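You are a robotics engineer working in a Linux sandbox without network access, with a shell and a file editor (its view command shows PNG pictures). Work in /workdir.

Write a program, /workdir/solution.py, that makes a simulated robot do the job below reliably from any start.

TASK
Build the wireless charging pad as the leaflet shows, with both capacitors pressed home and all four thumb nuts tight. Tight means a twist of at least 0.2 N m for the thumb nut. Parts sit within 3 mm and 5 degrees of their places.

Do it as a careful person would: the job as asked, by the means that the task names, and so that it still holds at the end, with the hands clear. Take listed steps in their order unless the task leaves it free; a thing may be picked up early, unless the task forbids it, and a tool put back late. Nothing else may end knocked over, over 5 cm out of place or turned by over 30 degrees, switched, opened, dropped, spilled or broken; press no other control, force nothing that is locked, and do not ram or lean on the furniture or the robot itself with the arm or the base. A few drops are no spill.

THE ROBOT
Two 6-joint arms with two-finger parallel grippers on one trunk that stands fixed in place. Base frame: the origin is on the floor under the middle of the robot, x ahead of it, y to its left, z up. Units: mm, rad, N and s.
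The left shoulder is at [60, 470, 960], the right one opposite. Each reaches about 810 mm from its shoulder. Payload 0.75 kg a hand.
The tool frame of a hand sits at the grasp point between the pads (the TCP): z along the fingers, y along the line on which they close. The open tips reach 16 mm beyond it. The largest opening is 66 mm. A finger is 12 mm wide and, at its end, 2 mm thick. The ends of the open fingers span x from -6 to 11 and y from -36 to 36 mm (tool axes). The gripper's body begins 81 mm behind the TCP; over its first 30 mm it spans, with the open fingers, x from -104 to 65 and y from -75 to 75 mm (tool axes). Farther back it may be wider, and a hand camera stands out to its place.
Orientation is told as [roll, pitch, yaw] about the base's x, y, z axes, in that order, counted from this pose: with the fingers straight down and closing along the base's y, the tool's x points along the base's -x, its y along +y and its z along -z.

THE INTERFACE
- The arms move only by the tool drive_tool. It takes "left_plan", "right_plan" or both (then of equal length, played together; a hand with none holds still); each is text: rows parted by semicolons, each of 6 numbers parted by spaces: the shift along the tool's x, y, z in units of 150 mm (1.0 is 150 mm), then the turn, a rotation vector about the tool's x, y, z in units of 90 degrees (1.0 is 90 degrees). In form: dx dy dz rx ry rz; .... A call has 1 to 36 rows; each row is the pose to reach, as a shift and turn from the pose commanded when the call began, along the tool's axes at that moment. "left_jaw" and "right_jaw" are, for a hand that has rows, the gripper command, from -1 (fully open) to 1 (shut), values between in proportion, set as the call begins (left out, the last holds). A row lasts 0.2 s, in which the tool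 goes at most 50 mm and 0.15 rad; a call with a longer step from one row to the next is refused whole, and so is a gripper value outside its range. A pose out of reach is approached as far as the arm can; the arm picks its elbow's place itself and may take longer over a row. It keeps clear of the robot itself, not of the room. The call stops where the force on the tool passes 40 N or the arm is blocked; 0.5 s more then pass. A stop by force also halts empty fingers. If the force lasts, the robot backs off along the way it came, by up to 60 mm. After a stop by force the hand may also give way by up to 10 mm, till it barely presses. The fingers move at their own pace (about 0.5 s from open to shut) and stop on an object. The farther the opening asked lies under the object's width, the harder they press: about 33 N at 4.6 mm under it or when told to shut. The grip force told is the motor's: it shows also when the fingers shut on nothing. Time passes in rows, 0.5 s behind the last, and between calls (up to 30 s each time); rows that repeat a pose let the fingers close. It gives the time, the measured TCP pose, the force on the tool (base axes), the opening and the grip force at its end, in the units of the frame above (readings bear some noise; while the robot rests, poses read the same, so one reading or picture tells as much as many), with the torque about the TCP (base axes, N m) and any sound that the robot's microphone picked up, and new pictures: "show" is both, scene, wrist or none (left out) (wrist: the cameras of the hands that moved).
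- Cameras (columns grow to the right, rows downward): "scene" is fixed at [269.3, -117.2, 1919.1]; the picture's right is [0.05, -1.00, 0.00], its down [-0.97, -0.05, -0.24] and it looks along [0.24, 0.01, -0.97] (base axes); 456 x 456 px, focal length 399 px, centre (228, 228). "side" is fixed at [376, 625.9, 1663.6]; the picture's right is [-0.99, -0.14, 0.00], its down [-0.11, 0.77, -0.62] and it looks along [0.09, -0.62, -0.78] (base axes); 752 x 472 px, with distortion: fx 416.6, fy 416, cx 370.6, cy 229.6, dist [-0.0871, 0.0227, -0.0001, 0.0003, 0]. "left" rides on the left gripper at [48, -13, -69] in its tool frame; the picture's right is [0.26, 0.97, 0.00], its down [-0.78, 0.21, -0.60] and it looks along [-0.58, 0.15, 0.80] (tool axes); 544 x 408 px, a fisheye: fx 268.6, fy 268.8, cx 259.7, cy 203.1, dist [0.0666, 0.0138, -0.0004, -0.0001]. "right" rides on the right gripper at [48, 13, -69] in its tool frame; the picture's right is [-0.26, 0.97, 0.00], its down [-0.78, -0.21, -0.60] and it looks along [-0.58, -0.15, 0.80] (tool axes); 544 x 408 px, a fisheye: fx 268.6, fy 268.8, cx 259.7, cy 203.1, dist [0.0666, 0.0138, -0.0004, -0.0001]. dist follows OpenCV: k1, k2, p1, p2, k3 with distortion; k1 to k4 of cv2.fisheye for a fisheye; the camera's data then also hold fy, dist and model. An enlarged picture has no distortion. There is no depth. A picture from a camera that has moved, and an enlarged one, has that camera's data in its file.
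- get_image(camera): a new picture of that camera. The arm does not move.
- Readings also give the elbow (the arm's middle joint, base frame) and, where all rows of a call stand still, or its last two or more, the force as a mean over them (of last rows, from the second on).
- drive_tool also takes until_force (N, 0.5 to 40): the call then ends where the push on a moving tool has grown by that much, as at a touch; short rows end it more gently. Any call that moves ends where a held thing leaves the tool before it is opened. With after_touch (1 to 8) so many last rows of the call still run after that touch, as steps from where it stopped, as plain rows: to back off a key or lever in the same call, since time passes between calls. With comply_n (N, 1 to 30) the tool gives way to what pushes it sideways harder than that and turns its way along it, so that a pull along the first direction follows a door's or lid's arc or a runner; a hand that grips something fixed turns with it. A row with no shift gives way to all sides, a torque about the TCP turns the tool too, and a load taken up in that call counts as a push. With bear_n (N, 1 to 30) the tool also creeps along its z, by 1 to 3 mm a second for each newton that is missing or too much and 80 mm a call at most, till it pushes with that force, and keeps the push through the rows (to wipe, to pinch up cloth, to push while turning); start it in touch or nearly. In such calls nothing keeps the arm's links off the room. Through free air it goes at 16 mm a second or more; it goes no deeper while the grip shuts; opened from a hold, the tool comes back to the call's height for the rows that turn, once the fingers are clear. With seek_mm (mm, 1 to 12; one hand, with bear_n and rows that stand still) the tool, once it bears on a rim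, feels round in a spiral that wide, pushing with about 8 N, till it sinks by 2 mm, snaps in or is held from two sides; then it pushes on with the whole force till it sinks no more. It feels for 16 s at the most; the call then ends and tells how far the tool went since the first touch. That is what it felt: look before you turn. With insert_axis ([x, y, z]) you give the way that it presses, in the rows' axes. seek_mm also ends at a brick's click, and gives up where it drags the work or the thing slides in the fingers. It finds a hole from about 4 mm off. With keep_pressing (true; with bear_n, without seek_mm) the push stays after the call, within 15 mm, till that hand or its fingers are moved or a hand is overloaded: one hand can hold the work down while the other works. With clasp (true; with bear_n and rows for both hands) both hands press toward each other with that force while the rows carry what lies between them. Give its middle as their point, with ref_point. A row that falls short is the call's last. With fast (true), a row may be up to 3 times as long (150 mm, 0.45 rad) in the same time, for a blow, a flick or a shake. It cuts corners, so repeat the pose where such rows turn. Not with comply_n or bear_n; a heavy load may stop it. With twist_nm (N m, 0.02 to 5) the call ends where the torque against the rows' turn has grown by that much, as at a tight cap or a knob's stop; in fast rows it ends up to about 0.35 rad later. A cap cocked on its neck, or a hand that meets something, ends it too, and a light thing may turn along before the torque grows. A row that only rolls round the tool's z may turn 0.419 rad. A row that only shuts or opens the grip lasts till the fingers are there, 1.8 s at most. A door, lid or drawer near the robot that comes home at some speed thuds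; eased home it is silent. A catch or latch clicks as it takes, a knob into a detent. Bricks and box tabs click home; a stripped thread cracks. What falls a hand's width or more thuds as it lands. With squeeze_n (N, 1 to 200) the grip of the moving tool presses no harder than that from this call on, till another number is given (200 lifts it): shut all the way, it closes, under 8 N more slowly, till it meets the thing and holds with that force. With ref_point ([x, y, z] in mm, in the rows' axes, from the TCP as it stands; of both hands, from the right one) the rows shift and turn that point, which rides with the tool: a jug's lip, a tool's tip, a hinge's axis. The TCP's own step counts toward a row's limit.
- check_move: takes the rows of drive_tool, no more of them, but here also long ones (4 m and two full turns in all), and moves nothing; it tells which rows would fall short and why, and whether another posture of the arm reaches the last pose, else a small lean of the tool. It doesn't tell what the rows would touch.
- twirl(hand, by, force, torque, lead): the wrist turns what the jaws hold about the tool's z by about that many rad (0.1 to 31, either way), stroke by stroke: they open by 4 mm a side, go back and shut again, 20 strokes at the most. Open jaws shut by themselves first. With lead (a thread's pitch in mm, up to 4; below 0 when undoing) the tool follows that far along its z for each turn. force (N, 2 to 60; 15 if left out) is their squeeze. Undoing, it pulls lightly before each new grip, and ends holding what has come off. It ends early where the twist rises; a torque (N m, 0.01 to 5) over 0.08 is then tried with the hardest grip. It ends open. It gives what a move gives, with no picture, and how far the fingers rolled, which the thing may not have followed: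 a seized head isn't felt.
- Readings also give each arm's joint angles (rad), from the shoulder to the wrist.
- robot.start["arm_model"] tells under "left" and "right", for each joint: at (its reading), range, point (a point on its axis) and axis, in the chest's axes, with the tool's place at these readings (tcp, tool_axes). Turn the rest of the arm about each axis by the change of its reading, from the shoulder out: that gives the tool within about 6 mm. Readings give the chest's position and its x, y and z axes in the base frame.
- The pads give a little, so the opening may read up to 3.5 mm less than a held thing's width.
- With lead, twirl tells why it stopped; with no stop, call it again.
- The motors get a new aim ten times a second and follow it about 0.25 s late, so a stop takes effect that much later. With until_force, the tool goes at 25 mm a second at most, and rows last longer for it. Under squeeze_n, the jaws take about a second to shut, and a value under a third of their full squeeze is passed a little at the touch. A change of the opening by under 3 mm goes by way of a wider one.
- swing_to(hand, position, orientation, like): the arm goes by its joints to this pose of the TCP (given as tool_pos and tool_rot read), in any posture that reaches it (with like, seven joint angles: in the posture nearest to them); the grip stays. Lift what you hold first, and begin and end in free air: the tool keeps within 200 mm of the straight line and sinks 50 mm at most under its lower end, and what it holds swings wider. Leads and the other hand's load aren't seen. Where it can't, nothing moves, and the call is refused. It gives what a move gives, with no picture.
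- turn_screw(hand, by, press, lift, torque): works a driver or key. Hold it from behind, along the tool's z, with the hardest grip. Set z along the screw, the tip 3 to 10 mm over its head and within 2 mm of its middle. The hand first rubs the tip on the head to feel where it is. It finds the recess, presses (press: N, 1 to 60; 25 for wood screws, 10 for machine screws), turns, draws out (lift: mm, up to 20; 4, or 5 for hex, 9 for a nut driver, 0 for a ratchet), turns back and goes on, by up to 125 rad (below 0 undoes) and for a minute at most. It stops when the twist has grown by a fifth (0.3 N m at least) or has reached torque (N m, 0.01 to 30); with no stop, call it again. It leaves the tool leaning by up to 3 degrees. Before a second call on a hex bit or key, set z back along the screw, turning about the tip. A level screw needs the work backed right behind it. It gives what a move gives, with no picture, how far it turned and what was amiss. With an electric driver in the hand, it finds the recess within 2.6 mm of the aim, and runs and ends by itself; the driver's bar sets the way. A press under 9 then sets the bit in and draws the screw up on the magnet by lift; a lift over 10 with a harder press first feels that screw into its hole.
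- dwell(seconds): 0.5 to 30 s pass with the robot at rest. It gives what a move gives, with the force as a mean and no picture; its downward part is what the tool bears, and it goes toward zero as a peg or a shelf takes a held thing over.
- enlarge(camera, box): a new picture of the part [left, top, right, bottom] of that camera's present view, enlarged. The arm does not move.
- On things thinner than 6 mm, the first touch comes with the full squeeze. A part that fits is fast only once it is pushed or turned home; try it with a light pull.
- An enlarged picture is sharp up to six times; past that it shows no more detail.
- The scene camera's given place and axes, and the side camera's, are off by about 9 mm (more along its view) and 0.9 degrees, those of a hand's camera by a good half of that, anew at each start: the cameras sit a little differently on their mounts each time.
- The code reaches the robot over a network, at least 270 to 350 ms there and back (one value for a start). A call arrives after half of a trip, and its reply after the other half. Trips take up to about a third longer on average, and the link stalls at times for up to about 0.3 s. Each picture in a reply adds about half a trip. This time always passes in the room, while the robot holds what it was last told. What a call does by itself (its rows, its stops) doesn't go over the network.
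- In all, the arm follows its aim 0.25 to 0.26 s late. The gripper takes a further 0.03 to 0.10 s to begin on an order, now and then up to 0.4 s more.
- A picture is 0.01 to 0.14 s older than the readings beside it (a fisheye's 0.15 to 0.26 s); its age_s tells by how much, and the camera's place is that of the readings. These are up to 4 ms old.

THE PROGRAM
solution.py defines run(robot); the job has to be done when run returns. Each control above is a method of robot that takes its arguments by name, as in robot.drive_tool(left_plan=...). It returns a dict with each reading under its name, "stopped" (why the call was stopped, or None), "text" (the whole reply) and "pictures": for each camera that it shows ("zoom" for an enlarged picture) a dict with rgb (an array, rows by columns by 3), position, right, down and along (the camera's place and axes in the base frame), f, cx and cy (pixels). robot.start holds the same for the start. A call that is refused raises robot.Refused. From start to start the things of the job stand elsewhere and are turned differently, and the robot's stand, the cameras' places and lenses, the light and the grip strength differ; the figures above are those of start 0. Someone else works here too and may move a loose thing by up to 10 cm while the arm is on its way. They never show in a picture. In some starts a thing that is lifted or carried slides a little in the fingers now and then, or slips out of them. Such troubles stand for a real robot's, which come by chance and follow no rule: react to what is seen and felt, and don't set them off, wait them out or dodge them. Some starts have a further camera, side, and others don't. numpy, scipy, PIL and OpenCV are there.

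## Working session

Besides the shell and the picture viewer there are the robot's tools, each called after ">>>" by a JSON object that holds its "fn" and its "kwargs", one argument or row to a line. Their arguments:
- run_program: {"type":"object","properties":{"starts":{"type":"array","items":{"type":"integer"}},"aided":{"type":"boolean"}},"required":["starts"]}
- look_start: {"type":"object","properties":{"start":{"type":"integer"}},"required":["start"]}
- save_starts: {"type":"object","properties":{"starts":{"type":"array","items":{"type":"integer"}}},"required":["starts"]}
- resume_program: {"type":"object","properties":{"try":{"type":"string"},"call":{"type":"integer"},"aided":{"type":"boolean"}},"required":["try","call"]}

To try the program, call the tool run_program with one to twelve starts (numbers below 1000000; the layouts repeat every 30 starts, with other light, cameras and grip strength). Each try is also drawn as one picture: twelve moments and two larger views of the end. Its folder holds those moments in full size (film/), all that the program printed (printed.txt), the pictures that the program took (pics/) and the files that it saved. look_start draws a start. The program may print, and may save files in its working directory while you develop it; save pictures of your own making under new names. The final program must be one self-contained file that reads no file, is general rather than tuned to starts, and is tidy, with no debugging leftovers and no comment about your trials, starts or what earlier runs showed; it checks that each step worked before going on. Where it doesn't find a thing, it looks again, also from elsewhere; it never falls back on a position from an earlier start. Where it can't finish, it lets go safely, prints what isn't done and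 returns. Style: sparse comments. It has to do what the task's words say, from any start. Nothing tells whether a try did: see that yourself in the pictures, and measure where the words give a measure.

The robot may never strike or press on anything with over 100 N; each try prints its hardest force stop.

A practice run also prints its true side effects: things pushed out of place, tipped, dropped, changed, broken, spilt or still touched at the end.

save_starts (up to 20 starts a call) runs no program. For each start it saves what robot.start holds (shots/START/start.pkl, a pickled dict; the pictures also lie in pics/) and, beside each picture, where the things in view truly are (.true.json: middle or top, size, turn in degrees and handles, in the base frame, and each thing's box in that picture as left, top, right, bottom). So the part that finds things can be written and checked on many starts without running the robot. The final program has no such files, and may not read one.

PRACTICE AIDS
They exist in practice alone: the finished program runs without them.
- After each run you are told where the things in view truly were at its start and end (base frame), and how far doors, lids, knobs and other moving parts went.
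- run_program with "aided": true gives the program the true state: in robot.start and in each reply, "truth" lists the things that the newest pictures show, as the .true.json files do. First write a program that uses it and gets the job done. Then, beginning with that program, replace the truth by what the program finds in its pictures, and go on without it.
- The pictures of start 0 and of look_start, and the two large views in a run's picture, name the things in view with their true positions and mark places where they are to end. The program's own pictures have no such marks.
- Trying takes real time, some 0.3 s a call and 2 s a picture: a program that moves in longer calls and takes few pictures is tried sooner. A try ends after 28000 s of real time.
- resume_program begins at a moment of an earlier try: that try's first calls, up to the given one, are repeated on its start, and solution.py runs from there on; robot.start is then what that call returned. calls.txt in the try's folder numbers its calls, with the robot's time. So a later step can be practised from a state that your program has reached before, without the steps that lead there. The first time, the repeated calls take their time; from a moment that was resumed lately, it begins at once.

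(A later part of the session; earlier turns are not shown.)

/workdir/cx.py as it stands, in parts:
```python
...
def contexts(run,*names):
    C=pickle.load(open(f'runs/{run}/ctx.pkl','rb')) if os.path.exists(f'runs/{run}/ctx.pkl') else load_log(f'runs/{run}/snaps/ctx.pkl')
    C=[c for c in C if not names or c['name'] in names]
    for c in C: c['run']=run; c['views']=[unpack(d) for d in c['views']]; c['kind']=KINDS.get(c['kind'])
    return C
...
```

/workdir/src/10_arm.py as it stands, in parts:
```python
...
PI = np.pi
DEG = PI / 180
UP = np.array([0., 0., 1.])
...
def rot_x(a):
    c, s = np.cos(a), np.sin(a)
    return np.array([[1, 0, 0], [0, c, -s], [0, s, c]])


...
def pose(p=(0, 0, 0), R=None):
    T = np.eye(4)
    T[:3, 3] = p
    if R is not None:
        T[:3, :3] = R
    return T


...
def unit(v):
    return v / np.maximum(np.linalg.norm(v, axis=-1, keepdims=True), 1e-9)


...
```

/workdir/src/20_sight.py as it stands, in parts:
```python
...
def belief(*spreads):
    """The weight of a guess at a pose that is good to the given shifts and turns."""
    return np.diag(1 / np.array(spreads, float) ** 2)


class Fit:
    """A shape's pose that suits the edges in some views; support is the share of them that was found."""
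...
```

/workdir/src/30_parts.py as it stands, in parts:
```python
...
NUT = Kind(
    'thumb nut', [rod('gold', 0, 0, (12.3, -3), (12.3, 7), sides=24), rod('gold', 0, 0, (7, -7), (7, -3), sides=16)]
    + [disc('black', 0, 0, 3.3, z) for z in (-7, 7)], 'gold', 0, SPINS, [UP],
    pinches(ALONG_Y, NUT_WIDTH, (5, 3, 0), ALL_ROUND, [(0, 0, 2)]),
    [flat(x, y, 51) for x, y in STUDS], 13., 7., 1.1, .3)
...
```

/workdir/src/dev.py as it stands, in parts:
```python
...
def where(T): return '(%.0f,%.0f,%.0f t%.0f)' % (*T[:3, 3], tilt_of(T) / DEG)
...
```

```bash
cd /workdir && cat src/70_work.py
```

```text
# ---------------------------------------------------------------- the job

LOOK_HEIGHT, HOVER = 45., 4.
SLIP_ANGLES = [[0], [-6, -3], [3, 6], range(-24, -8, 3), range(9, 25, 3)]


class Grip:
    """A part in a hand: the hold in which it was taken, its pose in the tool's frame, and by how much the camera misjudges that."""

    def __init__(self, part, hold, held):
        self.arm, self.part, self.hold, self.held = hold.arm, part, hold, held
        self.skew, self.seen = np.eye(4), False

    def tool_for(self, T):
        return T @ inv(self.held)

    def lost(self):
        return self.arm.width < self.hold.width - 6

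    def learn_skew(self, fit, eye):
        """While the part still rests, its height and pitch are better known than they can be seen."""
        tool, spread = self.arm.tool, np.array([.3, .003] if self.part.flat else [.6, .012])
        sight, pitch = np.r_[unit(apply(tool, PINCH) - eye), 0, 0, 0], np.r_[0, 0, 0, tool[:3, 1]]
        doubt = np.linalg.inv(fit.weight) + np.outer(sight, sight) + np.outer(pitch, pitch) * 1e-4
        known = np.array([np.r_[UP, 0, 0, 0], pitch])
        miss = known @ difference(self.hold.part, fit.pose)
        if abs(miss[0]) < 3 and abs(miss[1]) < .055:
            step = doubt @ known.T @ np.linalg.solve(known @ doubt @ known.T + np.diag(spread ** 2), miss)
            self.skew = inv(tool) @ nudged(fit.pose, step) @ inv(fit.pose) @ tool
            log('skew', miss * (1, 57.3), step * K)


class Target:
    """Where a seat truly lies, about the place at which it is seen, going by the tries that missed it."""

    SPOTS = grid(steps_to(2.7, .3), steps_to(2.7, .3), [0])

    def __init__(self, slack):
        self.slack, self.odds = slack, np.exp(-(self.SPOTS ** 2).sum(1) / .8)

    def missed_at(self, miss):
        self.odds *= np.clip(np.linalg.norm(self.SPOTS[:, :2] - miss[:2], axis=1) / self.slack - .35, .1, 1)

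    def best(self):
        distances = np.linalg.norm(self.SPOTS - self.SPOTS[:, None], axis=2)
        return self.SPOTS[(np.exp(-(distances / self.slack) ** 2) @ self.odds).argmax()]


class Job(Scout):
    def __init__(self, robot):
        super().__init__(robot)
        self.grip, self.shaken = None, False

    def reach_for(self, arm, tool, opening):
        for _ in range(3):
            arm.home_in(raised(tool, 22), 22, jaw=opening)
            if gap(arm.tool, tool) < 1.3:
                break
        arm.sink(arm.tool[2, 3] - tool[2, 3])
        if arm.tool[2, 3] - tool[2, 3] > 1.3:
            arm.sink(min(arm.tool[2, 3] - tool[2, 3], 3))
        log('reached', difference(arm.tool, tool) * K)
        if not alike(arm.tool, tool, 5., .06):
            raise Trouble('the fingers met something')

    def close_on(self, arm, width, squeeze=200, **options):
        arm.set_jaws(0., squeeze_n=squeeze, **options)
        log('shut', arm.width, 'of', width, arm.reply[arm.side + '_grip_force'])
        if not -3.2 < arm.width - width < 1.5:
            raise Trouble('the jaws did not close on what was meant')

    def let_go(self, arm, opening):
        arm.relax()
        arm.load, self.grip = 0., None
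        arm.set_jaws(opening)
        arm.rise(55, look=True)
        return view_from(arm)

    def side_view(self, arm, part, tool):
        """A look at the part from well aside of where the camera is with the tool in that pose; at a lying capacitor, from one end."""
        point = part.pose[:3, 3]
        poses = np.array([looking_at(arm, point, 175, turn, high=0.) for turn in steps_to(2.1, .3)])
        sights = unit((np.array([tool, *poses]) @ arm.mount)[:, :3, 3] - point)
        roll = np.abs(arm.joints_for(poses)[:, 5] - arm.joints_for(tool)[5])
        end_on = np.minimum(np.abs(sights[1:] @ part.pose[:3, 2]), .5) * (part.kind is CAPACITOR)
        return self.look_from(arm, poses[(strain(arm, poses) + 12 * np.maximum(sights[1:] @ sights[0], .78) + .3 * roll - 16 * end_on).argmin()])

    def approach(self, part, hold):
        """Looks at a part from over its grasp. False if the grasp has to be planned anew."""
        arm, before, over = hold.arm, part.pose, within_reach(hold.arm.side, raised(hold.tool, LOOK_HEIGHT))
        plain = part.flat and (part.kind is not CAPACITOR or abs(before[2, 2]) > .9)
        views = [] if plain else [self.side_view(arm, part, over)]
        if not self.refit(part, [self.visit(arm, over, jaw=66.)] + views):
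            return False
        after = part.kind.nearest(part.pose, before)
        hold.part, hold.tool = (after @ inv(before) @ T for T in (hold.part, hold.tool))
        return alike(after, before, 3., .1)

    def take(self, part, hold):
        """False if the part turned over as the jaws closed."""
        arm = hold.arm
        part.misses.append(hold.tool)
        self.reach_for(arm, hold.tool, hold.opening)
        held = inv(arm.tool) @ hold.part
        held[1, 3] = (inv(hold.tool) @ hold.part)[1, 3]
        self.close_on(arm, hold.width, look=True)
        self.grip, arm.clicked = Grip(part, hold, held), False
        if self.fit_held(resting=True) < part.kind.sure - .06 * len(part.misses):
            self.find_again(part, [self.let_go(arm, hold.opening)])
            return False
        part.misses.pop()
        arm.load = part.kind.weight
        arm.rise(LOOK_HEIGHT)
        self.check_grip()
        return True

    def check_grip(self):
        grip = self.grip
        if grip.lost():
            raise Trouble('a %s slipped out of the hand' % grip.part.kind.name)
        grip.part.pose = grip.arm.tool @ grip.held

    def fit_held(self, resting=False):
        """Sees how the part sits in the hand, and tells how well that suits the picture."""
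        self.check_grip()
        grip = self.grip
        arm, part, kind, seen = grip.arm, grip.part, grip.part.kind, inv(grip.skew) @ grip.held
        tool, view, guess = arm.tool, view_from(arm).among(self.bench.shapes(part, BACKDROP, STAND)), arm.tool @ seen
        axes, spin = np.kron(np.eye(2), tool[:3, :3]), np.r_[0, 0, 0, guess[:3, 2]] * .06 * (kind.round or kind is COIL)
        prior = np.linalg.inv(axes @ np.diag([1.2, .3, 1.2, .008, .05, .008]) ** 2 @ axes.T + np.outer(spin, spin))
        fit = Fit([view], kind.shape, guess, prior, 4., doubtful=True)
        to_beat = fit.support + .12
        for angles in SLIP_ANGLES if fit.support < .72 else ():
            slips = [difference(tool @ shifted(about(PINCH - 4 * UP, rot_y(a * DEG)), (x, 0, z)) @ seen, guess)
                     for x, z, a in grid(steps_to(7.5, 1.5), steps_to(7.5, 1.5), angles)]
            other = Fit([view], kind.shape, roughly(view, kind.shape, guess, slips), prior, 5., doubtful=True)
            if other.support > to_beat:
                fit, to_beat = other, other.support + .03
        still = Fit([view], kind.shape, guess, prior * 400, 3., doubtful=True)
        shift = np.linalg.norm(view.project(apply(fit.pose, kind.shape.points)) - view.project(apply(guess, kind.shape.points)), axis=1)
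        changed = resting or not grip.seen or np.mean(shift ** 2) > 1.2 and fit.support > still.support + .12
        log('held %.2f/%.2f' % (fit.support, still.support), fit.count, 'px %.1f' % np.mean(shift ** 2) ** .5, 'NEW' if changed else '', difference(inv(tool) @ fit.pose, seen) * K, 'w %.1f' % arm.width)
        snap('held', fit, kind, guess, [view], tool=tool)
        if changed and fit.support > .35:
            if resting:
                grip.learn_skew(fit, view.eye)
            grip.held, grip.seen = grip.skew @ inv(tool) @ fit.pose, True
            part.pose = tool @ grip.held
        return fit.support

    def hold_at(self, places, prices=0.):
        """The best way to bring the held part to one of some places, or None."""
        grip = self.grip
        ways = Ways([grip.arm], self.bench.relief(grip.part), grip.part.kind, places, inv(grip.held)[None], np.array([grip.hold.width]))
        costs = ways.cost[:, 0, 0] + prices
        return ways.hold(costs.argmin(), 0, 0) if costs.min(initial=NEVER) < NEVER else None

    def set_down(self, hold):
        grip = self.grip
        arm, part = grip.arm, grip.part
        self.visit(arm, raised(grip.tool_for(hold.part), 28), grip)
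        self.fit_held()
        goal = grip.tool_for(hold.part)
        arm.home_in(raised(goal, 6), 6)
        arm.sink(arm.tool[2, 3] - goal[2, 3] + 2)
        log('down', difference(arm.tool, goal) * K)
        part.pose, part.misses = shifted(hold.part, (arm.tool - goal)[:3, 3] * (1, 1, 0)), []
        part.flat = part.flat or not alike(hold.part, grip.hold.part, 3., .1)
        self.refit(part, [self.let_go(arm, hold.opening)])

    def set_aside(self):
        """Sets the held part down wherever there is room, or else where it was."""
        arm, part = self.grip.arm, self.grip.part
        spots = [lambda p, easy=easy: stretch(arm, p, easy) + np.linalg.norm(p - part.pose[:3, 3], axis=1) / 250 for easy in (400., 520.)]
        self.set_down(self.hold_at(*parking_places(self.bench.relief(part), self.bench.surfaces(), part.kind, spots, 5)) or self.grip.hold)

    def sight_seat(self, seat):
        """From the newest picture: the tool's pose for the held part in its seat."""
        self.fit_held()
        return self.grip.tool_for(self.fit_base(view_from(self.grip.arm)) @ seat)

    def line_up(self, seat, offset):
        """Brings the held part just over its seat."""
        arm, kind = self.grip.arm, self.grip.part.kind
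        goal = self.sight_seat(seat)
        for attempt in range(4):
            arm.home_in(shifted(goal, offset + UP * (kind.entry + HOVER)), min(kind.entry, 12) + HOVER, look=True)
            goal = self.sight_seat(seat)
            miss = difference(arm.tool, shifted(goal, offset))
            log('lined up', offset[:2], miss * K)
            if norm(miss[:2]) + abs(miss[5]) * kind.shape.radius * (not kind.round) < kind.slack + .1 * attempt and norm(miss[3:5]) < .03:
                break
        return goal

    def lower(self, goal):
        """Lowers the held part step by step. Tells whether it went in, and how far off it was as it met the seat."""
        arm, kind = self.grip.arm, self.grip.part.kind
        aimed = height = arm.tool[2, 3] - goal[2, 3]
        step, give, miss = height - kind.entry + 4.5, 2.5, difference(arm.tool, goal)
        while True:
            arm.sink(step)
            aimed, height = aimed - step, arm.tool[2, 3] - goal[2, 3]
            log('lower', aimed, difference(arm.tool, goal) * K, np.array(arm.reply[arm.side + '_wrist_force']))
            if height - aimed > give or aimed < kind.stop - 1 and height < kind.stop + .8:
                return height < kind.stop + 2, miss
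            step, give = min(max(aimed - kind.stop + 1.5, 2.), 6. if height > kind.entry - 18 else 14.), 5.

    def press_home(self, goal):
        """As lower, for a capacitor: pushes it harder and harder till it clicks."""
        arm = self.grip.arm
        arm.sink(arm.tool[2, 3] - goal[2, 3] - 3.5)
        miss = difference(arm.tool, goal)
        for _ in range(7):
            log('press', difference(arm.tool, goal) * K, np.array(arm.reply[arm.side + '_wrist_force']))
            if not arm.clicked:
                arm.push_harder(-2.5 * UP)
        return arm.clicked or arm.tool[2, 3] - goal[2, 3] < 2, miss

    def seat(self, hold, seat):
        """Puts the held part in its seat and looks whether it is."""
        grip, bench = self.grip, self.bench
        arm, part, kind = grip.arm, grip.part, grip.part.kind
        turned, target = seat @ kind.nearest(np.eye(4), inv(bench.base @ seat) @ hold.part), Target(kind.slack)
        self.visit(arm, raised(grip.tool_for(bench.base @ turned), kind.entry + HOVER + 25), grip)
        for _ in range(6):
            goal = self.line_up(turned, target.best())
            entered, miss = self.press_home(goal) if kind is CAPACITOR else self.lower(goal)
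            if entered and not arm.clicked:
                arm.drive([arm.aim], look=True)
                goal = self.sight_seat(turned)
                log('in', difference(part.pose, goal @ grip.held) * K)
                entered = sits(kind, part.pose, goal @ grip.held, 3.5)
            if entered:
                part.pose, part.flat = arm.tool @ grip.held, False
                return self.inspect(part, self.let_go(arm, hold.opening))
            target.missed_at(miss)
            arm.rise(goal[2, 3] + kind.entry + HOVER + 18 - arm.tool[2, 3], look=True)
        bench.misses.append(goal)
        self.set_aside()

    def inspect(self, part, view):
        views = [view, self.side_view(view.arm, part, view.arm.tool)]
        if not self.seen_in_seat(part, views, part.kind.sure):
            self.find_again(part, views)

    def carry(self, part, take, leave, seat=None):
        log('carry', part.kind.name, show(take), '->', show(leave), 'seat' if seat is not None else 'stop')
        if not (self.approach(part, take) and self.take(part, take)):
            return
        if not alike(self.grip.tool_for(leave.part), leave.tool, 3., .07):
            leave = self.hold_at([leave.part])
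        if leave is None:
            self.set_aside()
        elif seat is None:
            self.set_down(leave)
        else:
            self.seat(leave, seat)

    def make_room(self, part):
        """Moves the nearest neighbour of a part that can't be taken."""
        bench = self.bench
        if self.refit(part, self.look_round(part.pose[:3, 3])) and bench.next_carry(self.arms, part.kind)[1] is None:
            near = [(Shape([rod('unknown', 0, 0, (120, 0), (120, 30))], 100.), flat(*part.pose[:2, 3], BENCH))]
            for other in sorted(bench.loose(), key=lambda other: gap(other.pose, part.pose))[1:4]:
                take, leave = bench.carry_aside(self.arms, other, near)
                if take and gap(other.pose, part.pose) < 90 + other.kind.shape.radius:
                    return self.carry(other, take, leave)
            raise Trouble('a %s is out of reach' % part.kind.name)

    def recover(self):
        """After a mishap: empties the hand and lifts it."""
        for arm in self.arms:
            grip = self.grip if self.grip and self.grip.arm is arm else None
            holding = grip and not grip.lost() and not arm.clicked
            if grip and not holding:
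                self.grip, arm.load, grip.part.pose = None, 0., arm.tool @ grip.held
            if not arm.parked:
                if not holding:
                    arm.set_jaws(min(arm.width + 10, 66.))
                arm.rise(70 if arm.tool[2, 3] < BENCH + 170 else 0)
            if not arm.synced:
                arm.sync()
            if holding:
                self.set_aside()
            elif grip:
                self.find_again(grip.part)
        if self.bench.lost:
            self.find_base_again()

    def persist(self, done, step, tries, what):
        """Repeats a step until its work is done."""
        for left in range(tries, -1, -1):
            try:
                if self.shaken:
                    self.recover()
                    self.shaken = False
                if done():
                    return
                if overdue(self): break  # dev
                checkpoint(self)
                if left:
                    step()
            except (Trouble, self.robot.Refused, ValueError, np.linalg.LinAlgError) as trouble:
                log('TROUBLE', trouble if isinstance(trouble, Trouble) else traceback.format_exc())
                self.shaken = True
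        raise Trouble(what)

    def clear_lane(self, goal):
        bench = self.bench
        lane = bench.lane_to(goal)
        for part in bench.in_the_way(lane, 6):
            take, leave = bench.carry_aside(self.arms, part, lane)
            if take:
                return self.carry(part, take, leave)
        self.make_room(part)

    def slide_base(self, goal):
        """Slides the base over the bench by its post."""
        bench, grasps, width = self.bench, POST_GRASPS, 20.
        room, _ = crowding(bench.relief(), bench.base @ grasps, np.full(len(grasps), width + 10))
        costs = np.array([room + strain(arm, bench.base @ grasps) + strain(arm, goal @ grasps) for arm in self.arms])
        which, best = np.unravel_index(costs.argmin(), costs.shape)
        arm, grasp = self.arms[which], grasps[best]
        log('slide', arm.side, costs.min(), difference(goal, bench.base) * K)
        if costs.min() >= NEVER:
            raise Trouble('the base is out of reach')
        base = self.fit_base(self.visit(arm, raised(bench.base @ grasp, LOOK_HEIGHT), jaw=66.))
        self.reach_for(arm, base @ grasp, width + 16)
        held, shift = inv(arm.tool) @ base, difference(goal, bench.base)
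        self.close_on(arm, width)
        count, lead = int(norm(shift[:3]) / 30) + 2, np.zeros(6)
        for k in [*range(1, count + 1), count]:
            place = nudged(base, shift * k / count) @ inv(held)
            arm.move(nudged(place, lead), 8., push=6 * unit(shift[:3]))
            lead = np.clip(lead + difference(place, arm.tool) * (.8, .8, 0, 0, 0, .5), -25, 25)
            log('sliding', difference(arm.tool, place) * K, lead * K)
            bench.move_base(level_base(arm.tool @ held))
        self.fit_base(self.let_go(arm, width + 16))

    def mount_next(self, kind):
        bench = self.bench
        slack = [part for part in bench.parts if part.kind is NUT and part.seat is not None and not part.tight]
        if slack:
            return self.tighten(slack[0])
        if not bench.loose(kind):
            return self.search(kind)
        if any(part.kind is not kind for part in bench.on_base()):
            return self.clear_lane(bench.base)
        part, take, leave, seat = bench.next_carry(self.arms, kind)
        if take is None:
            self.make_room(part)
        else:
            self.carry(part, take, leave, seat)

    def sight_nut(self, nut, view):
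        """The base as the view shows it, and how high the nut stands over its seat."""
        base = self.fit_base(view)
        seat, view, prior = base @ nut.seat, view.among(self.bench.shapes(nut)), belief(.05, .05, 3, .002, .002, .002)
        fit = Fit([view], NUT.shape, raised(seat, nut.height), prior, 5., doubtful=True)
        if fit.support < .6:
            fit = max((Fit([view], NUT.shape, raised(seat, z), prior, 5., doubtful=True) for z in (0, 3, 6)), key=lambda fit: fit.support)
        log('nut %.2f' % fit.support, fit.count, 'seen %.2f expected %.2f' % (fit.pose[2, 3] - seat[2, 3], nut.height))
        snap('nut', fit, NUT, seat, [view])
        height = fit.pose[2, 3] - seat[2, 3] if fit.support > .5 else nut.height
        nut.height += min(.2 * (height - nut.height), .1) * (fit.support > .6)
        return base, height

    def clinch(self, nut, arm, poses):
        """Turns the nut with the hardest grip, on past where the twist has risen, so that the jaws slip. Gives the poses gone through."""
        self.close_on(arm, NUT_WIDTH)
        twists, high, k = [0.], [], 0
        while k < len(poses) - 1 and not nut.tight:
            ahead = poses[k + 1:k + (2 if max(twists[-2:]) > .17 else 3)]
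            arm.follow(ahead)
            k += len(ahead)
            twists.append(np.dot(arm.reply[arm.side + '_moment'], arm.tool[:3, 2]) / arm.tool[2, 2])
            high += [k] * int(twists[-1] > .22)
            nut.tight = len(high) > 2 and k > high[0] + 5
        log('clinch', k, *['%d' % (100 * v) for v in twists[1:]], 'tight' * nut.tight, 'g %.0f' % arm.reply[arm.side + '_grip_force'], difference(arm.tool, poses[k]) * K)
        return poses[:k + 1]

    def tighten(self, nut):
        """Runs a nut down with a light grip, stroke by stroke, and clinches it."""
        arm, stroke = self.bench.best_stroke(self.arms, nut)
        pace, opening = 2 if stroke[0][2, 2] < -.99 else 1, NUT_WIDTH + 14
        log('tighten', arm.side, len(stroke), 'lean %.0f' % (np.arccos(min(-stroke[0][2, 2], 1)) / DEG))
        base, _ = self.sight_nut(nut, self.visit(arm, raised(self.bench.base @ stroke[0], LOOK_HEIGHT), jaw=66.))
        self.reach_for(arm, base @ stroke[0], opening)
        for _ in range(4 + 8 * STEPS_A_TURN // len(stroke)):
            poses = [raised(T, -2 * PITCH * k / STEPS_A_TURN) for k, T in enumerate(base @ stroke)]
            if nut.height > .5:
                poses = poses[:int((nut.height - .25) / PITCH * STEPS_A_TURN)]
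                nut.height -= PITCH * (len(poses) - 1) / STEPS_A_TURN
                arm.follow(poses[:1] * 3 + poses[::pace] + poses[-1:], jaw=NUT_WIDTH - 2.6, fast=True)
                log('spun', len(poses), difference(arm.tool, poses[-1]) * K, 'g %.0f' % arm.reply[arm.side + '_grip_force'])
            else:
                poses, nut.height = self.clinch(nut, arm, poses), 0.
            if nut.tight:
                break
            arm.follow(poses[-1:] * 2 + poses[::-1 - pace] + poses[:1], jaw=opening, fast=True, look=True)
            base, _ = self.sight_nut(nut, view_from(arm))
        clinched, nut.tight = nut.tight, False
        nut.tight = self.sight_nut(nut, self.let_go(arm, opening))[1] < 1.5 and clinched

    def build(self):
        bench = self.bench
        if not bench.fixtures:  # dev
            self.persist(lambda: all(arm.synced for arm in self.arms), lambda: [arm.sync() for arm in self.arms], 3, 'the arms do not move')
        self.persist(lambda: bench.fixtures, self.get_bearings, 4, 'the base and the trays were not found')
        goal = bench.work_place()
        if not any(part.seat is not None for part in bench.parts):  # dev
            self.persist(lambda: not bench.in_the_way(bench.lane_to(goal), 6), lambda: self.clear_lane(goal), 20, 'there is no room for the base')
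            self.persist(lambda: gap(bench.base, goal) < 12, lambda: self.slide_base(goal), 5, 'the base could not be drawn within reach')
        for kind in stages(self):
            self.persist(lambda: bench.complete(kind), lambda: self.mount_next(kind), 10 + 8 * len(kind.seats), 'not every %s is fitted' % kind.name)

    def withdraw(self):
        """Leaves the hands empty and clear of the work."""
        for _ in range(3):
            try:
                if self.shaken:
                    self.recover()
                for arm in self.arms:
                    self.park(arm)
                return
            except (Trouble, self.robot.Refused) as trouble:
                log('TROUBLE', trouble)
                self.shaken, self.bench.lost = True, False
        print('Not done: the hands could not be withdrawn.')


def run(robot):
    job = resume(robot) or Job(Spy(robot))
    watch(job)
    try:
        job.build()
    except Trouble as trouble:
        print('Not done: %s.' % trouble)
    checkpoint(job)
    job.withdraw()
    log('END')
```

```bash
cd /workdir && cat src/dev.py ed.py st.py cx.py x14.py o.sh lint.py
```

```text
import pickle, time, sys, os, traceback
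np.set_printoptions(precision=2, suppress=True, linewidth=200)


class Spy:
    """Development wrapper: logs each call with its reply, pictures apart."""
    def __init__(self, robot):
        self.tag = None; self.r = robot; self.start = robot.start; self.Refused = robot.Refused; self.n = 0
        self.f = open('log.pkl', 'wb'); self.keep('start', {}, robot.start); self.t0 = time.time(); self.tag = None
    def keep(self, name, kw, r):
        r = dict(r); P = {}
        for k, p in (r.get('pictures') or {}).items():
            P[k] = dict(p); P[k]['rgb'] = cv2.imencode('.jpg', p['rgb'][:, :, ::-1], [1, 97, cv2.IMWRITE_JPEG_SAMPLING_FACTOR, cv2.IMWRITE_JPEG_SAMPLING_FACTOR_444])[1]
        r['pictures'] = P
        pickle.dump(dict(n=self.n, name=name, kw=kw, r=r, tag=getattr(self, 'tag', None)), self.f); self.f.flush()
    def __getattr__(self, name):
        def call(**kw):
            r = getattr(self.r, name)(**kw); self.n += 1; self.keep(name, kw, r)
            if r.get('heard'): log('HEARD', r['heard'])
            return r
        return call


def load_log(path):
    out = []
    with open(path, 'rb') as f:
        while True:
            try: e = pickle.load(f)
            except Exception: return out
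            out.append(e)


def pic_of(e, k):
    p = dict(e['r']['pictures'][k]); p['rgb'] = cv2.imdecode(p['rgb'], 1)[:, :, ::-1].copy(); return p


K = np.array([1, 1, 1, 57.3, 57.3, 57.3]); JOB = None; OUT = None; RESUME = None; LAST = None; STAGES = None; CAP = 1e9
def watch(job):
    global JOB, OUT
    JOB = job; OUT = open('out.txt', 'w', buffering=1); os.makedirs('snaps', exist_ok=True)
def fmt(v):
    if isinstance(v, np.ndarray): return '[' + ' '.join('%.1f' % x for x in v.ravel()) + ']'
    return '%.2f' % v if isinstance(v, float) else str(v)
def log(*a):
    if JOB: print('%d t%.0f' % (JOB.robot.n, max(x.reply['time'] for x in JOB.arms)), *map(fmt, a), file=OUT)
def where(T): return '(%.0f,%.0f,%.0f t%.0f)' % (*T[:3, 3], tilt_of(T) / DEG)
def show(h):
    return '%s%s w%.0f l%.0f q%.2f g%.0f' % (h.arm.side[0], where(h.part), h.width, np.arccos(-h.tool[2, 2]) / DEG, h.arm.joints_for(h.tool)[2], (h.opening - h.width) / 2)
def pack(v):
    d = dict(v.__dict__); d.pop('arm', None); d['rgb'] = cv2.imencode('.jpg', v.rgb, [1, 98, cv2.IMWRITE_JPEG_SAMPLING_FACTOR, cv2.IMWRITE_JPEG_SAMPLING_FACTOR_444])[1]
    names = {id(getattr(x, 'shape', x)): k for k, x in NAMED().items()}
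    d['others'] = [(names.get(id(s), ('fingers', abs(s.solids[0][1][1, 0, 1]) * 2)), T) for s, T in v.others]; return d
def snap(name, fit, kind, guess, views, **extra):
    if not JOB: return
    if views:
        with open('snaps/ctx.pkl', 'ab') as f: pickle.dump(dict(name=name, n=JOB.robot.n, kind=kind and kind.name, guess=guess, pose=fit.pose, support=fit.support, views=[pack(v) for v in views], **extra), f)
    if not fit.outlines: return
    o = fit.outlines[0]; v = o.view; im = np.uint8(255 * (np.clip(v.rgb * v.gain, 0, 255) / 255.) ** .8)[:, :, ::-1]
    im = cv2.resize(im, None, fx=2, fy=2, interpolation=cv2.INTER_CUBIC); px = v.project(apply(fit.pose, o.points)); e, _ = o.errors(fit.pose)
    for p, m, x in zip(px, o.merit, e):
        cv2.circle(im, tuple(np.round(((p + .5) * 2 - .5) * 8).astype(int)), 6, (0, 255, 0) if m > 0 and abs(x) < .8 else (0, 200, 255) if m > 0 else (255, 0, 255), -1, cv2.LINE_AA, 3)
    if name != 'base':
        c = (px.min(0) + px.max(0)); h = max(int((px.max(0) - px.min(0)).max()) + 30, 90); im = cv2.getRectSubPix(im, (2 * h, 2 * h), tuple(map(float, c)))
    JOB.snaps = getattr(JOB, 'snaps', 0) + 1
    cv2.imwrite('snaps/%04d_%s_%d.jpg' % (JOB.robot.n, name, JOB.snaps), im, [1, 88])
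class Pk(pickle.Pickler):
    def persistent_id(s, o):
        if isinstance(o, Spy): return 'robot'
        if isinstance(o, (Shape, Kind)):
            for k, v in NAMED().items():
                if v is o: return k
class Uk(pickle.Unpickler):
    def persistent_load(s, k): return s.robot if k == 'robot' else NAMED()[k]
def NAMED():
    return {'BASE': BASE, 'T0': TRAYS[0], 'T1': TRAYS[1], 'TABLE': TABLE, 'FLOOR': FLOOR, 'BACKDROP': BACKDROP, 'HANDLE': HANDLE, 'STAND': STAND, **{k.name: k for k in LEAFLET_ORDER}}
def state_of(job):
    arms = [{k: v for k, v in a.__dict__.items() if k not in ('robot', 'reply', 'picture', 'fingers')} for a in job.arms]
    return dict(arms=arms, base=job.bench.base, fixtures=job.bench.fixtures, parts=[p.__dict__ for p in job.bench.parts], n=job.robot.n,
                extra={k: v for k, v in job.__dict__.items() if k not in ('robot', 'arms', 'bench', 'grip')})
def checkpoint(job):
    with open('snaps/state%04d.pkl' % job.robot.n, 'wb') as f: Pk(f).dump(state_of(job))
    log('CHECKPOINT')
def restore(job, path):
    u = Uk(open(path, 'rb')); u.robot = job.robot; s = u.load()
    for a, d in zip(job.arms, s['arms']): a.__dict__.update(d)
    job.bench.base, job.bench.fixtures = s['base'], s['fixtures']; job.bench.parts = []; job.__dict__.update(s['extra'])
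    for d in s['parts']: p = Part(None, None); p.__dict__.update(d); job.bench.parts.append(p)
    job.robot.n = s['n']; return job
def resume(robot):
    if RESUME and robot.start['time'] > 0: return restore(Job(Spy(robot)), RESUME)
def stages(job):
    if not STAGES: return LEAFLET_ORDER
    return STAGES(int(os.getcwd().split('start')[-1]))
def overdue(job): return max(x.reply['time'] for x in job.arms) > CAP
def sub(f,a,b,n=1):
    f='/workdir/src/'+f; s=open(f).read(); assert s.count(a)>=1,(f,a); assert n!=1 or s.count(a)==1,(f,a,s.count(a)); open(f,'w').write(s.replace(a,b))
def cut(f,a,b,new):
    f='/workdir/src/'+f; s=open(f).read(); assert s.count(a)==1,(f,a,s.count(a)); i=s.index(a); j=s.index(b,i) if b else len(s); open(f,'w').write(s[:i]+new+s[j:])
exec(open('cx.py').read())
class R:
    Refused=KeyError
    def __init__(s,run): s.start=load_log(f'runs/{run}/log.pkl')[0]['r']; s.n=0
def state(run,n=None):
    fs=sorted(glob.glob(f'runs/{run}/snaps/state*.pkl')); f=fs[-1] if n is None else [f for f in fs if int(f[-8:-4])<=n][-1]
    return restore(Job(R(run)),f)
import glob,sys
exec(''.join(open(f).read() for f in sorted(glob.glob('/workdir/src/[1-9]*.py'))+['/workdir/src/dev.py']))
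from mont import mont
KINDS={k.name:k for k in LEAFLET_ORDER}
def unpack(d):
    v=View.__new__(View); v.veiled=False; v.__dict__.update(d); v.rgb=cv2.imdecode(d['rgb'],1); N=NAMED()
    v.others=[(fingers(s[1]) if isinstance(s,tuple) else getattr(N[s],'shape',N[s]),T) for s,T in d['others']]; return v
def contexts(run,*names):
    C=pickle.load(open(f'runs/{run}/ctx.pkl','rb')) if os.path.exists(f'runs/{run}/ctx.pkl') else load_log(f'runs/{run}/snaps/ctx.pkl')
    C=[c for c in C if not names or c['name'] in names]
    for c in C: c['run']=run; c['views']=[unpack(d) for d in c['views']]; c['kind']=KINDS.get(c['kind'])
    return C
def tile(fit,text,size=300,k=0):
    if len(fit.outlines)<=k: return np.zeros((size,size,3),np.uint8)
    o=fit.outlines[k]; v=o.view; px=v.project(apply(fit.pose,o.points)); e,_=o.errors(fit.pose); c=(px.min(0)+px.max(0))/2; h=max((px.max(0)-px.min(0)).max()/2+12,30); s=size/2/h
    M=np.float32([[s,0,s*(h-c[0]+.5)-.5],[0,s,s*(h-c[1]+.5)-.5]])
    im=cv2.warpAffine(np.uint8(255*(np.clip(v.rgb*v.gain,0,255)/255.)**.7),M,(size,size),flags=cv2.INTER_CUBIC)[:,:,::-1].copy()
    for p,m,x in zip(px,o.merit,e): cv2.circle(im,tuple(np.round((M@np.r_[p,1])*8).astype(int)),6,(0,255,0) if m>0 and abs(x)<.8 else (0,200,255) if m>0 else (255,0,255),-1,cv2.LINE_AA,3)
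    cv2.putText(im,text,(2,12),0,.42,(0,255,255),1); return im
def build(self):
    bench = self.bench; no = int(os.getcwd().split('start')[-1])
    self.persist(lambda: all(arm.synced for arm in self.arms), lambda: [arm.sync() for arm in self.arms], 3, 'x')
    self.persist(lambda: bench.fixtures, self.get_bearings, 4, 'y')
    part = max(bench.loose(NUT), key=lambda p: p.pose[2, 3] + 100 * (not p.flat)); part.flat = False
    order, across = {13: ('rock twist', 1), 43: ('rock twist', 0), 73: ('twist rock', 1), 6: ('rock twist', 1), 36: ('rock twist', 0), 66: ('none twist rock', 0)}[no]
    rim = np.array([0, 1., 0]) if no % 30 == 13 else np.array([1., 0, 0]); checkpoint(self)
    arm = self.arms[1]; best = None
    for k in range(3):
        relief = bench.relief(part); tools = (part.pose @ NUT.turns[:, None] @ NUT.grasps[None]).reshape(-1, 4, 4); tools = tools[tools[:, 2, 2] < -.85]
        costs = strain(arm, tools) + np.tile(NUT.costs, 24)[(part.pose @ NUT.turns[:, None] @ NUT.grasps[None]).reshape(-1, 4, 4)[:, 2, 2] < -.85] + 8 * np.abs(np.abs(tools[:, :3, 1] @ rim) - (not across))
        room, gaps = crowding(relief, tools, np.full(len(tools), NUT_WIDTH)); i = (costs + room).argmin()
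        hold = Hold(arm, part.pose, tools[i], NUT_WIDTH, gaps[i]); log('hold', show(hold), (costs + room)[i], tools[i][:3, 1], inv(part.pose) @ apply(tools[i], PINCH)[[0, 1, 2, 2]] * 0)
        if self.approach(part, hold): break
    self.reach_for(arm, hold.tool, hold.opening); self.close_on(arm, hold.width, look=True); T = arm.tool; foot = apply(hold.part, (0, 0, -7))
    F = lambda: (np.array(arm.reply['right_wrist_force']), np.array(arm.reply['right_moment']) * 10, 'w', arm.width)
    for method in order.split():
        for size in (1, 1.7):
            axis = unit(np.cross(T[:3, 1], UP)) if method == 'rock' else UP
            for a in (1, -1, 0) if method != 'none' else ():
                goal = raised(about(foot, rot_exp(axis * a * size * (.22 if method == 'rock' else .45))) @ T, 4)
                arm.move(goal, 8., look=True); log(method, size, a, difference(arm.tool, goal) * K, *F())
            arm.move(raised(T, 20), 8., look=True); log('lifted', difference(arm.tool, T) * K, *F())
            arm.move(raised(T, 2), 8.)
    arm.move(raised(T, 1), 8.); self.let_go(arm, hold.opening)
Job.build = build
#!/bin/bash
# o.sh run start lo hi [grep -v pattern]
awk -v lo=$3 -v hi=$4 '$1>=lo && $1<=hi' runs/$(printf %03d $1)_start$2/out.txt | grep -v "CHECKPOINT" | grep -Ev "${5:-XXXX}" | sed -E 's/ t[0-9]+ / /; s/-0\.0/0/g; s/([ [])0\.0/\10/g; s/([ [-])0\./\1./g' | cut -c1-150
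import ast,sys,builtins,symtable,collections
src=open(sys.argv[1] if len(sys.argv)>1 else 'solution.py').read(); tree=ast.parse(src); top=symtable.symtable(src,'s','exec')
G={s.get_name() for s in top.get_symbols() if s.is_assigned() or s.is_imported() or s.is_namespace()}|set(dir(builtins))
def walk(t):
    for s in t.get_symbols():
        if s.is_global() and s.is_referenced() and s.get_name() not in G: print('undefined',t.get_name(),s.get_name())
        if t.get_type()=='function' and s.is_local() and not s.is_referenced() and not s.get_name().startswith(('_','.')) and s.get_name()!='self' and not any(s.get_name() in [x.get_name() for x in c.get_symbols() if x.is_free()] for c in t.get_children()): print('unused local',t.get_name(),s.get_name())
    for c in t.get_children(): walk(c)
walk(top)
used=collections.Counter([n.id for n in ast.walk(tree) if isinstance(n,ast.Name) and isinstance(n.ctx,ast.Load)]+[n.attr for n in ast.walk(tree) if isinstance(n,ast.Attribute) and isinstance(n.ctx,ast.Load)])
defs=[n.name for n in ast.walk(tree) if isinstance(n,(ast.FunctionDef,ast.ClassDef))]+[n.attr for n in ast.walk(tree) if isinstance(n,ast.Attribute) and isinstance(n.ctx,ast.Store)]+[s.get_name() for s in top.get_symbols() if s.is_assigned()]
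print('never used:',sorted({d for d in defs if not used[d] and not d.startswith('__')}))
own={n.attr for n in ast.walk(tree) if isinstance(n,ast.Attribute) and isinstance(n.value,ast.Name) and n.value.id in('self','arm','bench','grip','part','kind','hold','fit','view','nut','job','target')}
print('unknown attrs:',sorted(own-set(defs)-{t.id for n in ast.walk(tree) if isinstance(n,ast.Assign) for t in n.targets if isinstance(t,ast.Name)}))
```

```bash
cd /workdir && export OMP_NUM_THREADS=1 && cat > n1.py <<'EOF'
exec(open('cx.py').read())
FLIP = pose(4*UP, rot_x(PI))
rows=[]
for s in (54,47,41,55,56):
    for c in contexts(f'024_start{s}','refit','held','inspect'):
        if c['kind'] is not NUT: continue
        T=c['pose']; v=c['views']
        f=[Fit(v,NUT.shape,P,belief(1.5,1.5,1.5,.03,.03,.03),3.,doubtful=True) for P in (T,T@FLIP)]
        ang=[np.arccos(abs(unit(x.eye-T[:3,3])@T[:3,2]))/DEG for x in v]
        print(s,c['n'],c['name'],where(T),'%.2f'%c['support'],'%.2f %.2f'%(f[0].support,f[1].support),'d %+.2f'%(f[0].support-f[1].support),np.round(ang))
EOF
python3 n1.py > v/n1.txt; wc -l v/n1.txt; grep -E "^(54|47)" v/n1.txt | awk '{$1=$1};1' | cut -c1-80 | head -150
```

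```text
192 v/n1.txt
54 422 refit (302,-214,747 t0) 0.72 0.88 0.57 d +0.31 [23.]
54 427 held (300,-213,749 t0) 0.89 0.90 0.55 d +0.35 [32.]
54 429 held (318,-67,843 t0) 0.92 0.93 0.57 d +0.36 [32.]
54 430 held (317,-67,822 t1) 0.93 0.93 0.58 d +0.35 [32.]
54 431 held (318,-69,823 t0) 0.93 0.93 0.57 d +0.37 [32.]
54 434 held (317,-69,811 t0) 0.91 0.92 0.55 d +0.37 [32.]
54 438 inspect (318,-68,808 t2) 0.85 0.85 0.53 d +0.32 [20. 36.]
54 470 refit (417,-333,752 t0) 0.79 0.88 0.53 d +0.34 [27.]
54 473 held (416,-332,753 t0) 0.88 0.90 0.55 d +0.35 [40.]
54 475 held (459,-74,843 t0) 0.91 0.93 0.55 d +0.38 [40.]
54 476 held (459,-74,822 t0) 0.90 0.90 0.54 d +0.36 [40.]
54 477 held (458,-73,822 t0) 0.89 0.92 0.56 d +0.35 [40.]
54 479 held (458,-72,836 t1) 0.92 0.91 0.54 d +0.37 [40.]
54 480 held (457,-74,822 t1) 0.92 0.92 0.55 d +0.37 [40.]
54 483 held (457,-74,810 t0) 0.88 0.88 0.54 d +0.34 [39.]
54 487 inspect (458,-74,807 t3) 0.80 0.80 0.50 d +0.30 [25. 35.]
54 542 refit (587,-448,747 t0) 0.78 0.82 0.47 d +0.34 [32.]
54 548 held (587,-446,748 t1) 0.88 0.88 0.56 d +0.33 [47.]
54 550 held (586,-450,775 t0) 0.90 0.91 0.58 d +0.33 [47.]
54 555 refit (590,-449,748 t0) 0.76 0.81 0.47 d +0.34 [31.]
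54 556 refit (589,-448,748 t0) 0.82 0.85 0.47 d +0.38 [33.]
54 559 held (590,-449,747 t1) 0.91 0.92 0.52 d +0.39 [46.]
54 561 held (325,80,845 t0) 0.91 0.92 0.55 d +0.37 [46.]
54 562 held (325,79,820 t0) 0.94 0.94 0.56 d +0.38 [46.]
54 563 held (323,80,820 t0) 0.94 0.94 0.59 d +0.35 [46.]
54 565 held (324,81,837 t0) 0.93 0.94 0.57 d +0.37 [46.]
54 566 held (324,81,819 t0) 0.94 0.94 0.56 d +0.38 [46.]
54 567 held (324,79,818 t0) 0.94 0.94 0.56 d +0.38 [46.]
54 569 held (324,80,834 t0) 0.94 0.95 0.57 d +0.38 [46.]
54 570 held (322,80,819 t0) 0.94 0.94 0.57 d +0.37 [46.]
54 571 held (326,81,820 t1) 0.92 0.93 0.56 d +0.36 [46.]
54 572 held (324,80,820 t0) 0.94 0.94 0.56 d +0.38 [46.]
54 574 held (325,82,834 t1) 0.93 0.94 0.57 d +0.37 [46.]
54 575 held (325,81,821 t0) 0.93 0.93 0.56 d +0.37 [46.]
54 577 held (325,83,834 t2) 0.93 0.93 0.55 d +0.39 [48.]
54 578 held (322,80,821 t2) 0.94 0.95 0.57 d +0.38 [48.]
54 580 held (324,81,835 t2) 0.93 0.93 0.54 d +0.39 [48.]
54 581 held (325,79,820 t2) 0.95 0.95 0.54 d +0.41 [49.]
54 584 held (415,-49,830 t2) 0.92 0.92 0.55 d +0.37 [49.]
54 589 refit (420,-48,802 t0) 0.78 0.90 0.53 d +0.37 [30.]
54 591 refit (420,-47,803 t0) 0.87 0.89 0.56 d +0.33 [36.]
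54 594 held (419,-47,803 t1) 0.91 0.91 0.56 d +0.35 [51.]
54 596 held (463,74,844 t0) 0.87 0.88 0.55 d +0.32 [51.]
54 597 held (463,74,818 t0) 0.91 0.91 0.57 d +0.34 [51.]
54 600 held (463,74,809 t0) 0.87 0.88 0.58 d +0.30 [51.]
54 604 inspect (464,74,808 t1) 0.84 0.85 0.50 d +0.34 [33. 35.]
54 651 refit (457,-528,747 t0) 0.70 0.82 0.52 d +0.30 [13.]
54 654 held (457,-526,749 t2) 0.76 0.78 0.49 d +0.29 [17.]
54 663 refit (400,-368,752 t0) 0.81 0.83 0.81 d +0.02 [13.]
54 667 held (400,-367,751 t1) 0.74 0.74 0.78 d -0.04 [18.]
54 669 held (326,78,844 t1) 0.77 0.77 0.82 d -0.05 [19.]
54 670 held (324,79,820 t0) 0.81 0.80 0.86 d -0.06 [18.]
54 671 held (325,79,821 t0) 0.80 0.80 0.84 d -0.04 [18.]
54 672 held (323,80,818 t0) 0.79 0.80 0.83 d -0.03 [18.]
54 675 held (323,80,807 t0) 0.77 0.77 0.80 d -0.03 [18.]
54 679 inspect (324,80,808 t1) 0.49 0.49 0.43 d +0.06 [12. 39.]
47 33 refit (390,-28,747 t0) 0.84 0.91 0.56 d +0.35 [25.]
47 36 held (390,-28,748 t0) 0.91 0.92 0.56 d +0.35 [37.]
47 46 refit (370,49,747 t0) 0.66 0.74 0.43 d +0.31 [20.]
47 50 held (369,49,748 t1) 0.83 0.84 0.47 d +0.37 [28.]
47 52 held (472,255,781 t1) 0.84 0.84 0.48 d +0.36 [29.]
47 57 refit (472,257,752 t0) 0.78 0.83 0.51 d +0.31 [19.]
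47 339 refit (472,258,752 t0) 0.74 0.79 0.49 d +0.30 [20.]
47 342 held (471,257,753 t0) 0.83 0.83 0.51 d +0.32 [29.]
47 344 held (471,144,843 t0) 0.84 0.85 0.50 d +0.36 [29.]
47 345 held (470,143,821 t0) 0.85 0.84 0.50 d +0.34 [28.]
47 347 held (471,143,838 t0) 0.85 0.85 0.48 d +0.37 [28.]
47 348 held (469,144,821 t0) 0.85 0.84 0.51 d +0.33 [28.]
47 351 held (469,144,809 t0) 0.87 0.88 0.52 d +0.36 [28.]
47 355 inspect (470,144,809 t1) 0.75 0.75 0.47 d +0.28 [17. 36.]
47 388 refit (353,-304,747 t0) 0.74 0.79 0.54 d +0.24 [20.]
47 393 held (351,-303,748 t0) 0.88 0.87 0.59 d +0.28 [31.]
47 395 held (344,-16,846 t0) 0.89 0.91 0.60 d +0.31 [30.]
47 396 held (342,-18,819 t0) 0.88 0.88 0.58 d +0.30 [30.]
47 397 held (344,-15,821 t1) 0.89 0.88 0.55 d +0.33 [30.]
47 398 held (344,-17,820 t0) 0.90 0.90 0.60 d +0.29 [30.]
47 401 held (343,-18,809 t0) 0.88 0.89 0.61 d +0.28 [30.]
47 405 inspect (343,-17,808 t1) 0.81 0.81 0.51 d +0.31 [18. 37.]
47 440 refit (454,-361,747 t0) 0.85 0.86 0.52 d +0.33 [35.]
47 444 held (452,-362,747 t1) 0.88 0.88 0.55 d +0.33 [51.]
47 446 held (484,-3,846 t0) 0.87 0.87 0.55 d +0.33 [52.]
47 447 held (483,-2,819 t0) 0.87 0.88 0.55 d +0.33 [52.]
47 449 held (483,-2,834 t1) 0.87 0.89 0.54 d +0.35 [52.]
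47 450 held (483,-3,820 t0) 0.86 0.86 0.54 d +0.33 [52.]
47 452 held (482,-3,836 t0) 0.87 0.87 0.55 d +0.32 [52.]
47 453 held (481,-3,818 t0) 0.87 0.86 0.55 d +0.31 [52.]
47 455 held (482,-2,834 t0) 0.87 0.86 0.53 d +0.33 [52.]
47 456 held (483,-2,819 t0) 0.85 0.86 0.52 d +0.33 [52.]
47 458 held (483,-2,835 t0) 0.88 0.88 0.59 d +0.30 [52.]
47 459 held (484,-4,821 t0) 0.86 0.86 0.52 d +0.34 [52.]
47 461 held (484,-3,835 t1) 0.86 0.87 0.55 d +0.32 [52.]
47 462 held (483,-3,820 t0) 0.85 0.87 0.53 d +0.34 [52.]
47 465 held (382,11,829 t0) 0.87 0.88 0.52 d +0.35 [52.]
47 470 refit (385,12,802 t0) 0.89 0.92 0.58 d +0.34 [32.]
47 472 refit (385,13,803 t0) 0.75 0.81 0.50 d +0.31 [25.]
47 475 held (384,13,803 t0) 0.87 0.87 0.48 d +0.39 [37.]
47 477 held (328,132,844 t0) 0.87 0.88 0.52 d +0.36 [36.]
47 478 held (328,132,817 t0) 0.86 0.87 0.51 d +0.37 [36.]
47 481 held (328,132,809 t0) 0.90 0.90 0.52 d +0.38 [36.]
47 485 inspect (328,131,808 t1) 0.81 0.82 0.49 d +0.32 [23. 36.]
47 532 refit (451,-100,752 t0) 0.87 0.87 0.86 d +0.01 [6.]
47 535 held (450,-100,750 t0) 0.72 0.72 0.82 d -0.11 [10.]
47 538 held (483,0,845 t3) 0.81 0.82 0.80 d +0.02 [11.]
47 539 held (481,-0,819 t3) 0.81 0.81 0.75 d +0.06 [11.]
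47 540 held (481,-1,817 t3) 0.81 0.82 0.72 d +0.10 [12.]
47 542 held (483,-1,836 t4) 0.80 0.81 0.75 d +0.06 [12.]
47 543 held (481,-3,817 t3) 0.81 0.79 0.75 d +0.05 [12.]
47 546 held (481,-3,804 t3) 0.79 0.79 0.74 d +0.05 [11.]
47 550 inspect (483,-2,807 t1) 0.65 0.64 0.56 d +0.07 [ 6. 42.]
```

```bash
cd /workdir && export OMP_NUM_THREADS=1 && grep -vE "^(54|47)" v/n1.txt | awk '{for(i=1;i<=NF;i++) if($i=="d") print $(i+1), $0}' | sort -n | head -8 | cut -c1-90; cat c14.py; echo; cat c13.py; ls runs | tail -30 | tr '\n' ' '
```

```text
+0.22 41 635 inspect (459,45,809 t1) 0.86 0.86 0.64 d +0.22 [ 4. 44.]
+0.23 41 460 refit (303,-312,747 t0) 0.76 0.83 0.60 d +0.23 [20.]
+0.23 41 620 held (379,-363,754 t1) 0.93 0.94 0.71 d +0.23 [7.]
+0.27 41 582 inspect (319,41,809 t2) 0.74 0.74 0.47 d +0.27 [22. 35.]
+0.27 41 617 refit (379,-363,753 t0) 0.88 0.98 0.72 d +0.27 [4.]
+0.27 56 506 inspect (368,147,806 t2) 0.74 0.73 0.46 d +0.27 [18. 37.]
+0.27 56 788 held (515,6,818 t1) 0.84 0.84 0.57 d +0.27 [62.]
+0.28 41 478 inspect (324,-107,808 t3) 0.77 0.77 0.49 d +0.28 [17. 35.]
exec(open('cx.py').read())
ims=[]
for c in contexts('024_start55','refit'):
    if c['kind'] is CAPACITOR and 283<c['n']<330:
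        fit=Fit(c['views'],CAPACITOR.shape,c['pose'],belief(1,1,.3,.004,.004,.03),3.,doubtful=True)
        for k,v in enumerate(c['views']):
            s=unit(v.eye-c['pose'][:3,3])@c['pose'][:3,2]
            ims.append(tile(fit,'%d f%.2f r%.2f'%(c['n'],s,right_way_up([v],c['pose'])),260,k))
mont(ims,'v/a.png',6)

exec(open('st.py').read())
job=state('023_start26'); b=job.bench
G=pinches(ALONG_Y,20,(7,3),steps_to(50,2.5)*DEG); grasps=np.array([g[0] for g in G]); widths=np.array([g[1] for g in G])
for a in job.arms: print(a.side,a.offset/DEG,a.root[:3,3])
for x in (440,448,456,462):
  for y in (8,28,92,122):
    out=[]
    for yaw in (-4,0,4):
        b.base=flat(x,y,751,yaw*DEG); b.parts=[Part(COIL,b.base@COIL.seats[0])]
        g=Ways(job.arms,b.relief(*TRAYS),CAPACITOR,[b.base@s for s in CAPACITOR.seats],grasps,widths)
        k=g.cost.min((1,2)).argmax(); a,gi=np.unravel_index(g.cost[k].argmin(),g.cost[k].shape); h=g.hold(k,a,gi)
        out.append('%5.1f %s'%(min(g.cost[k].min(),99),show(h).split(') ')[1]) if g.cost[k].min()<NEVER else '  --               ')
    b.base=flat(x,y,751,0); nuts=[]
    for s in NUT.seats[2:]:
        n=Part(NUT,b.base@s); n.seat=s; b.parts=[n,Part(COVER,b.base@COVER.seats[0])]
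        try: arm,st=b.best_stroke(job.arms,n); nuts.append('%s %d l%.0f q%.2f'%(arm.side[0],len(st),np.arccos(min(1,-st[0][2,2]))/DEG,arm.joints_for(b.base@st)[:,2].min()))
        except Trouble: nuts.append('--')
    print(x,y,*out,'|',*nuts)
023_start0 023_start13 023_start15 023_start16 023_start19 023_start2 023_start22 023_start26 023_start5 023_start6 023_start7 023_start9 024_start31 024_start41 024_start42 024_start43 024_start44 024_start47 024_start48 024_start50 024_start54 024_start55 024_start56 024_start58 025_start13 025_start36 025_start43 025_start6 025_start66 025_start73 
```

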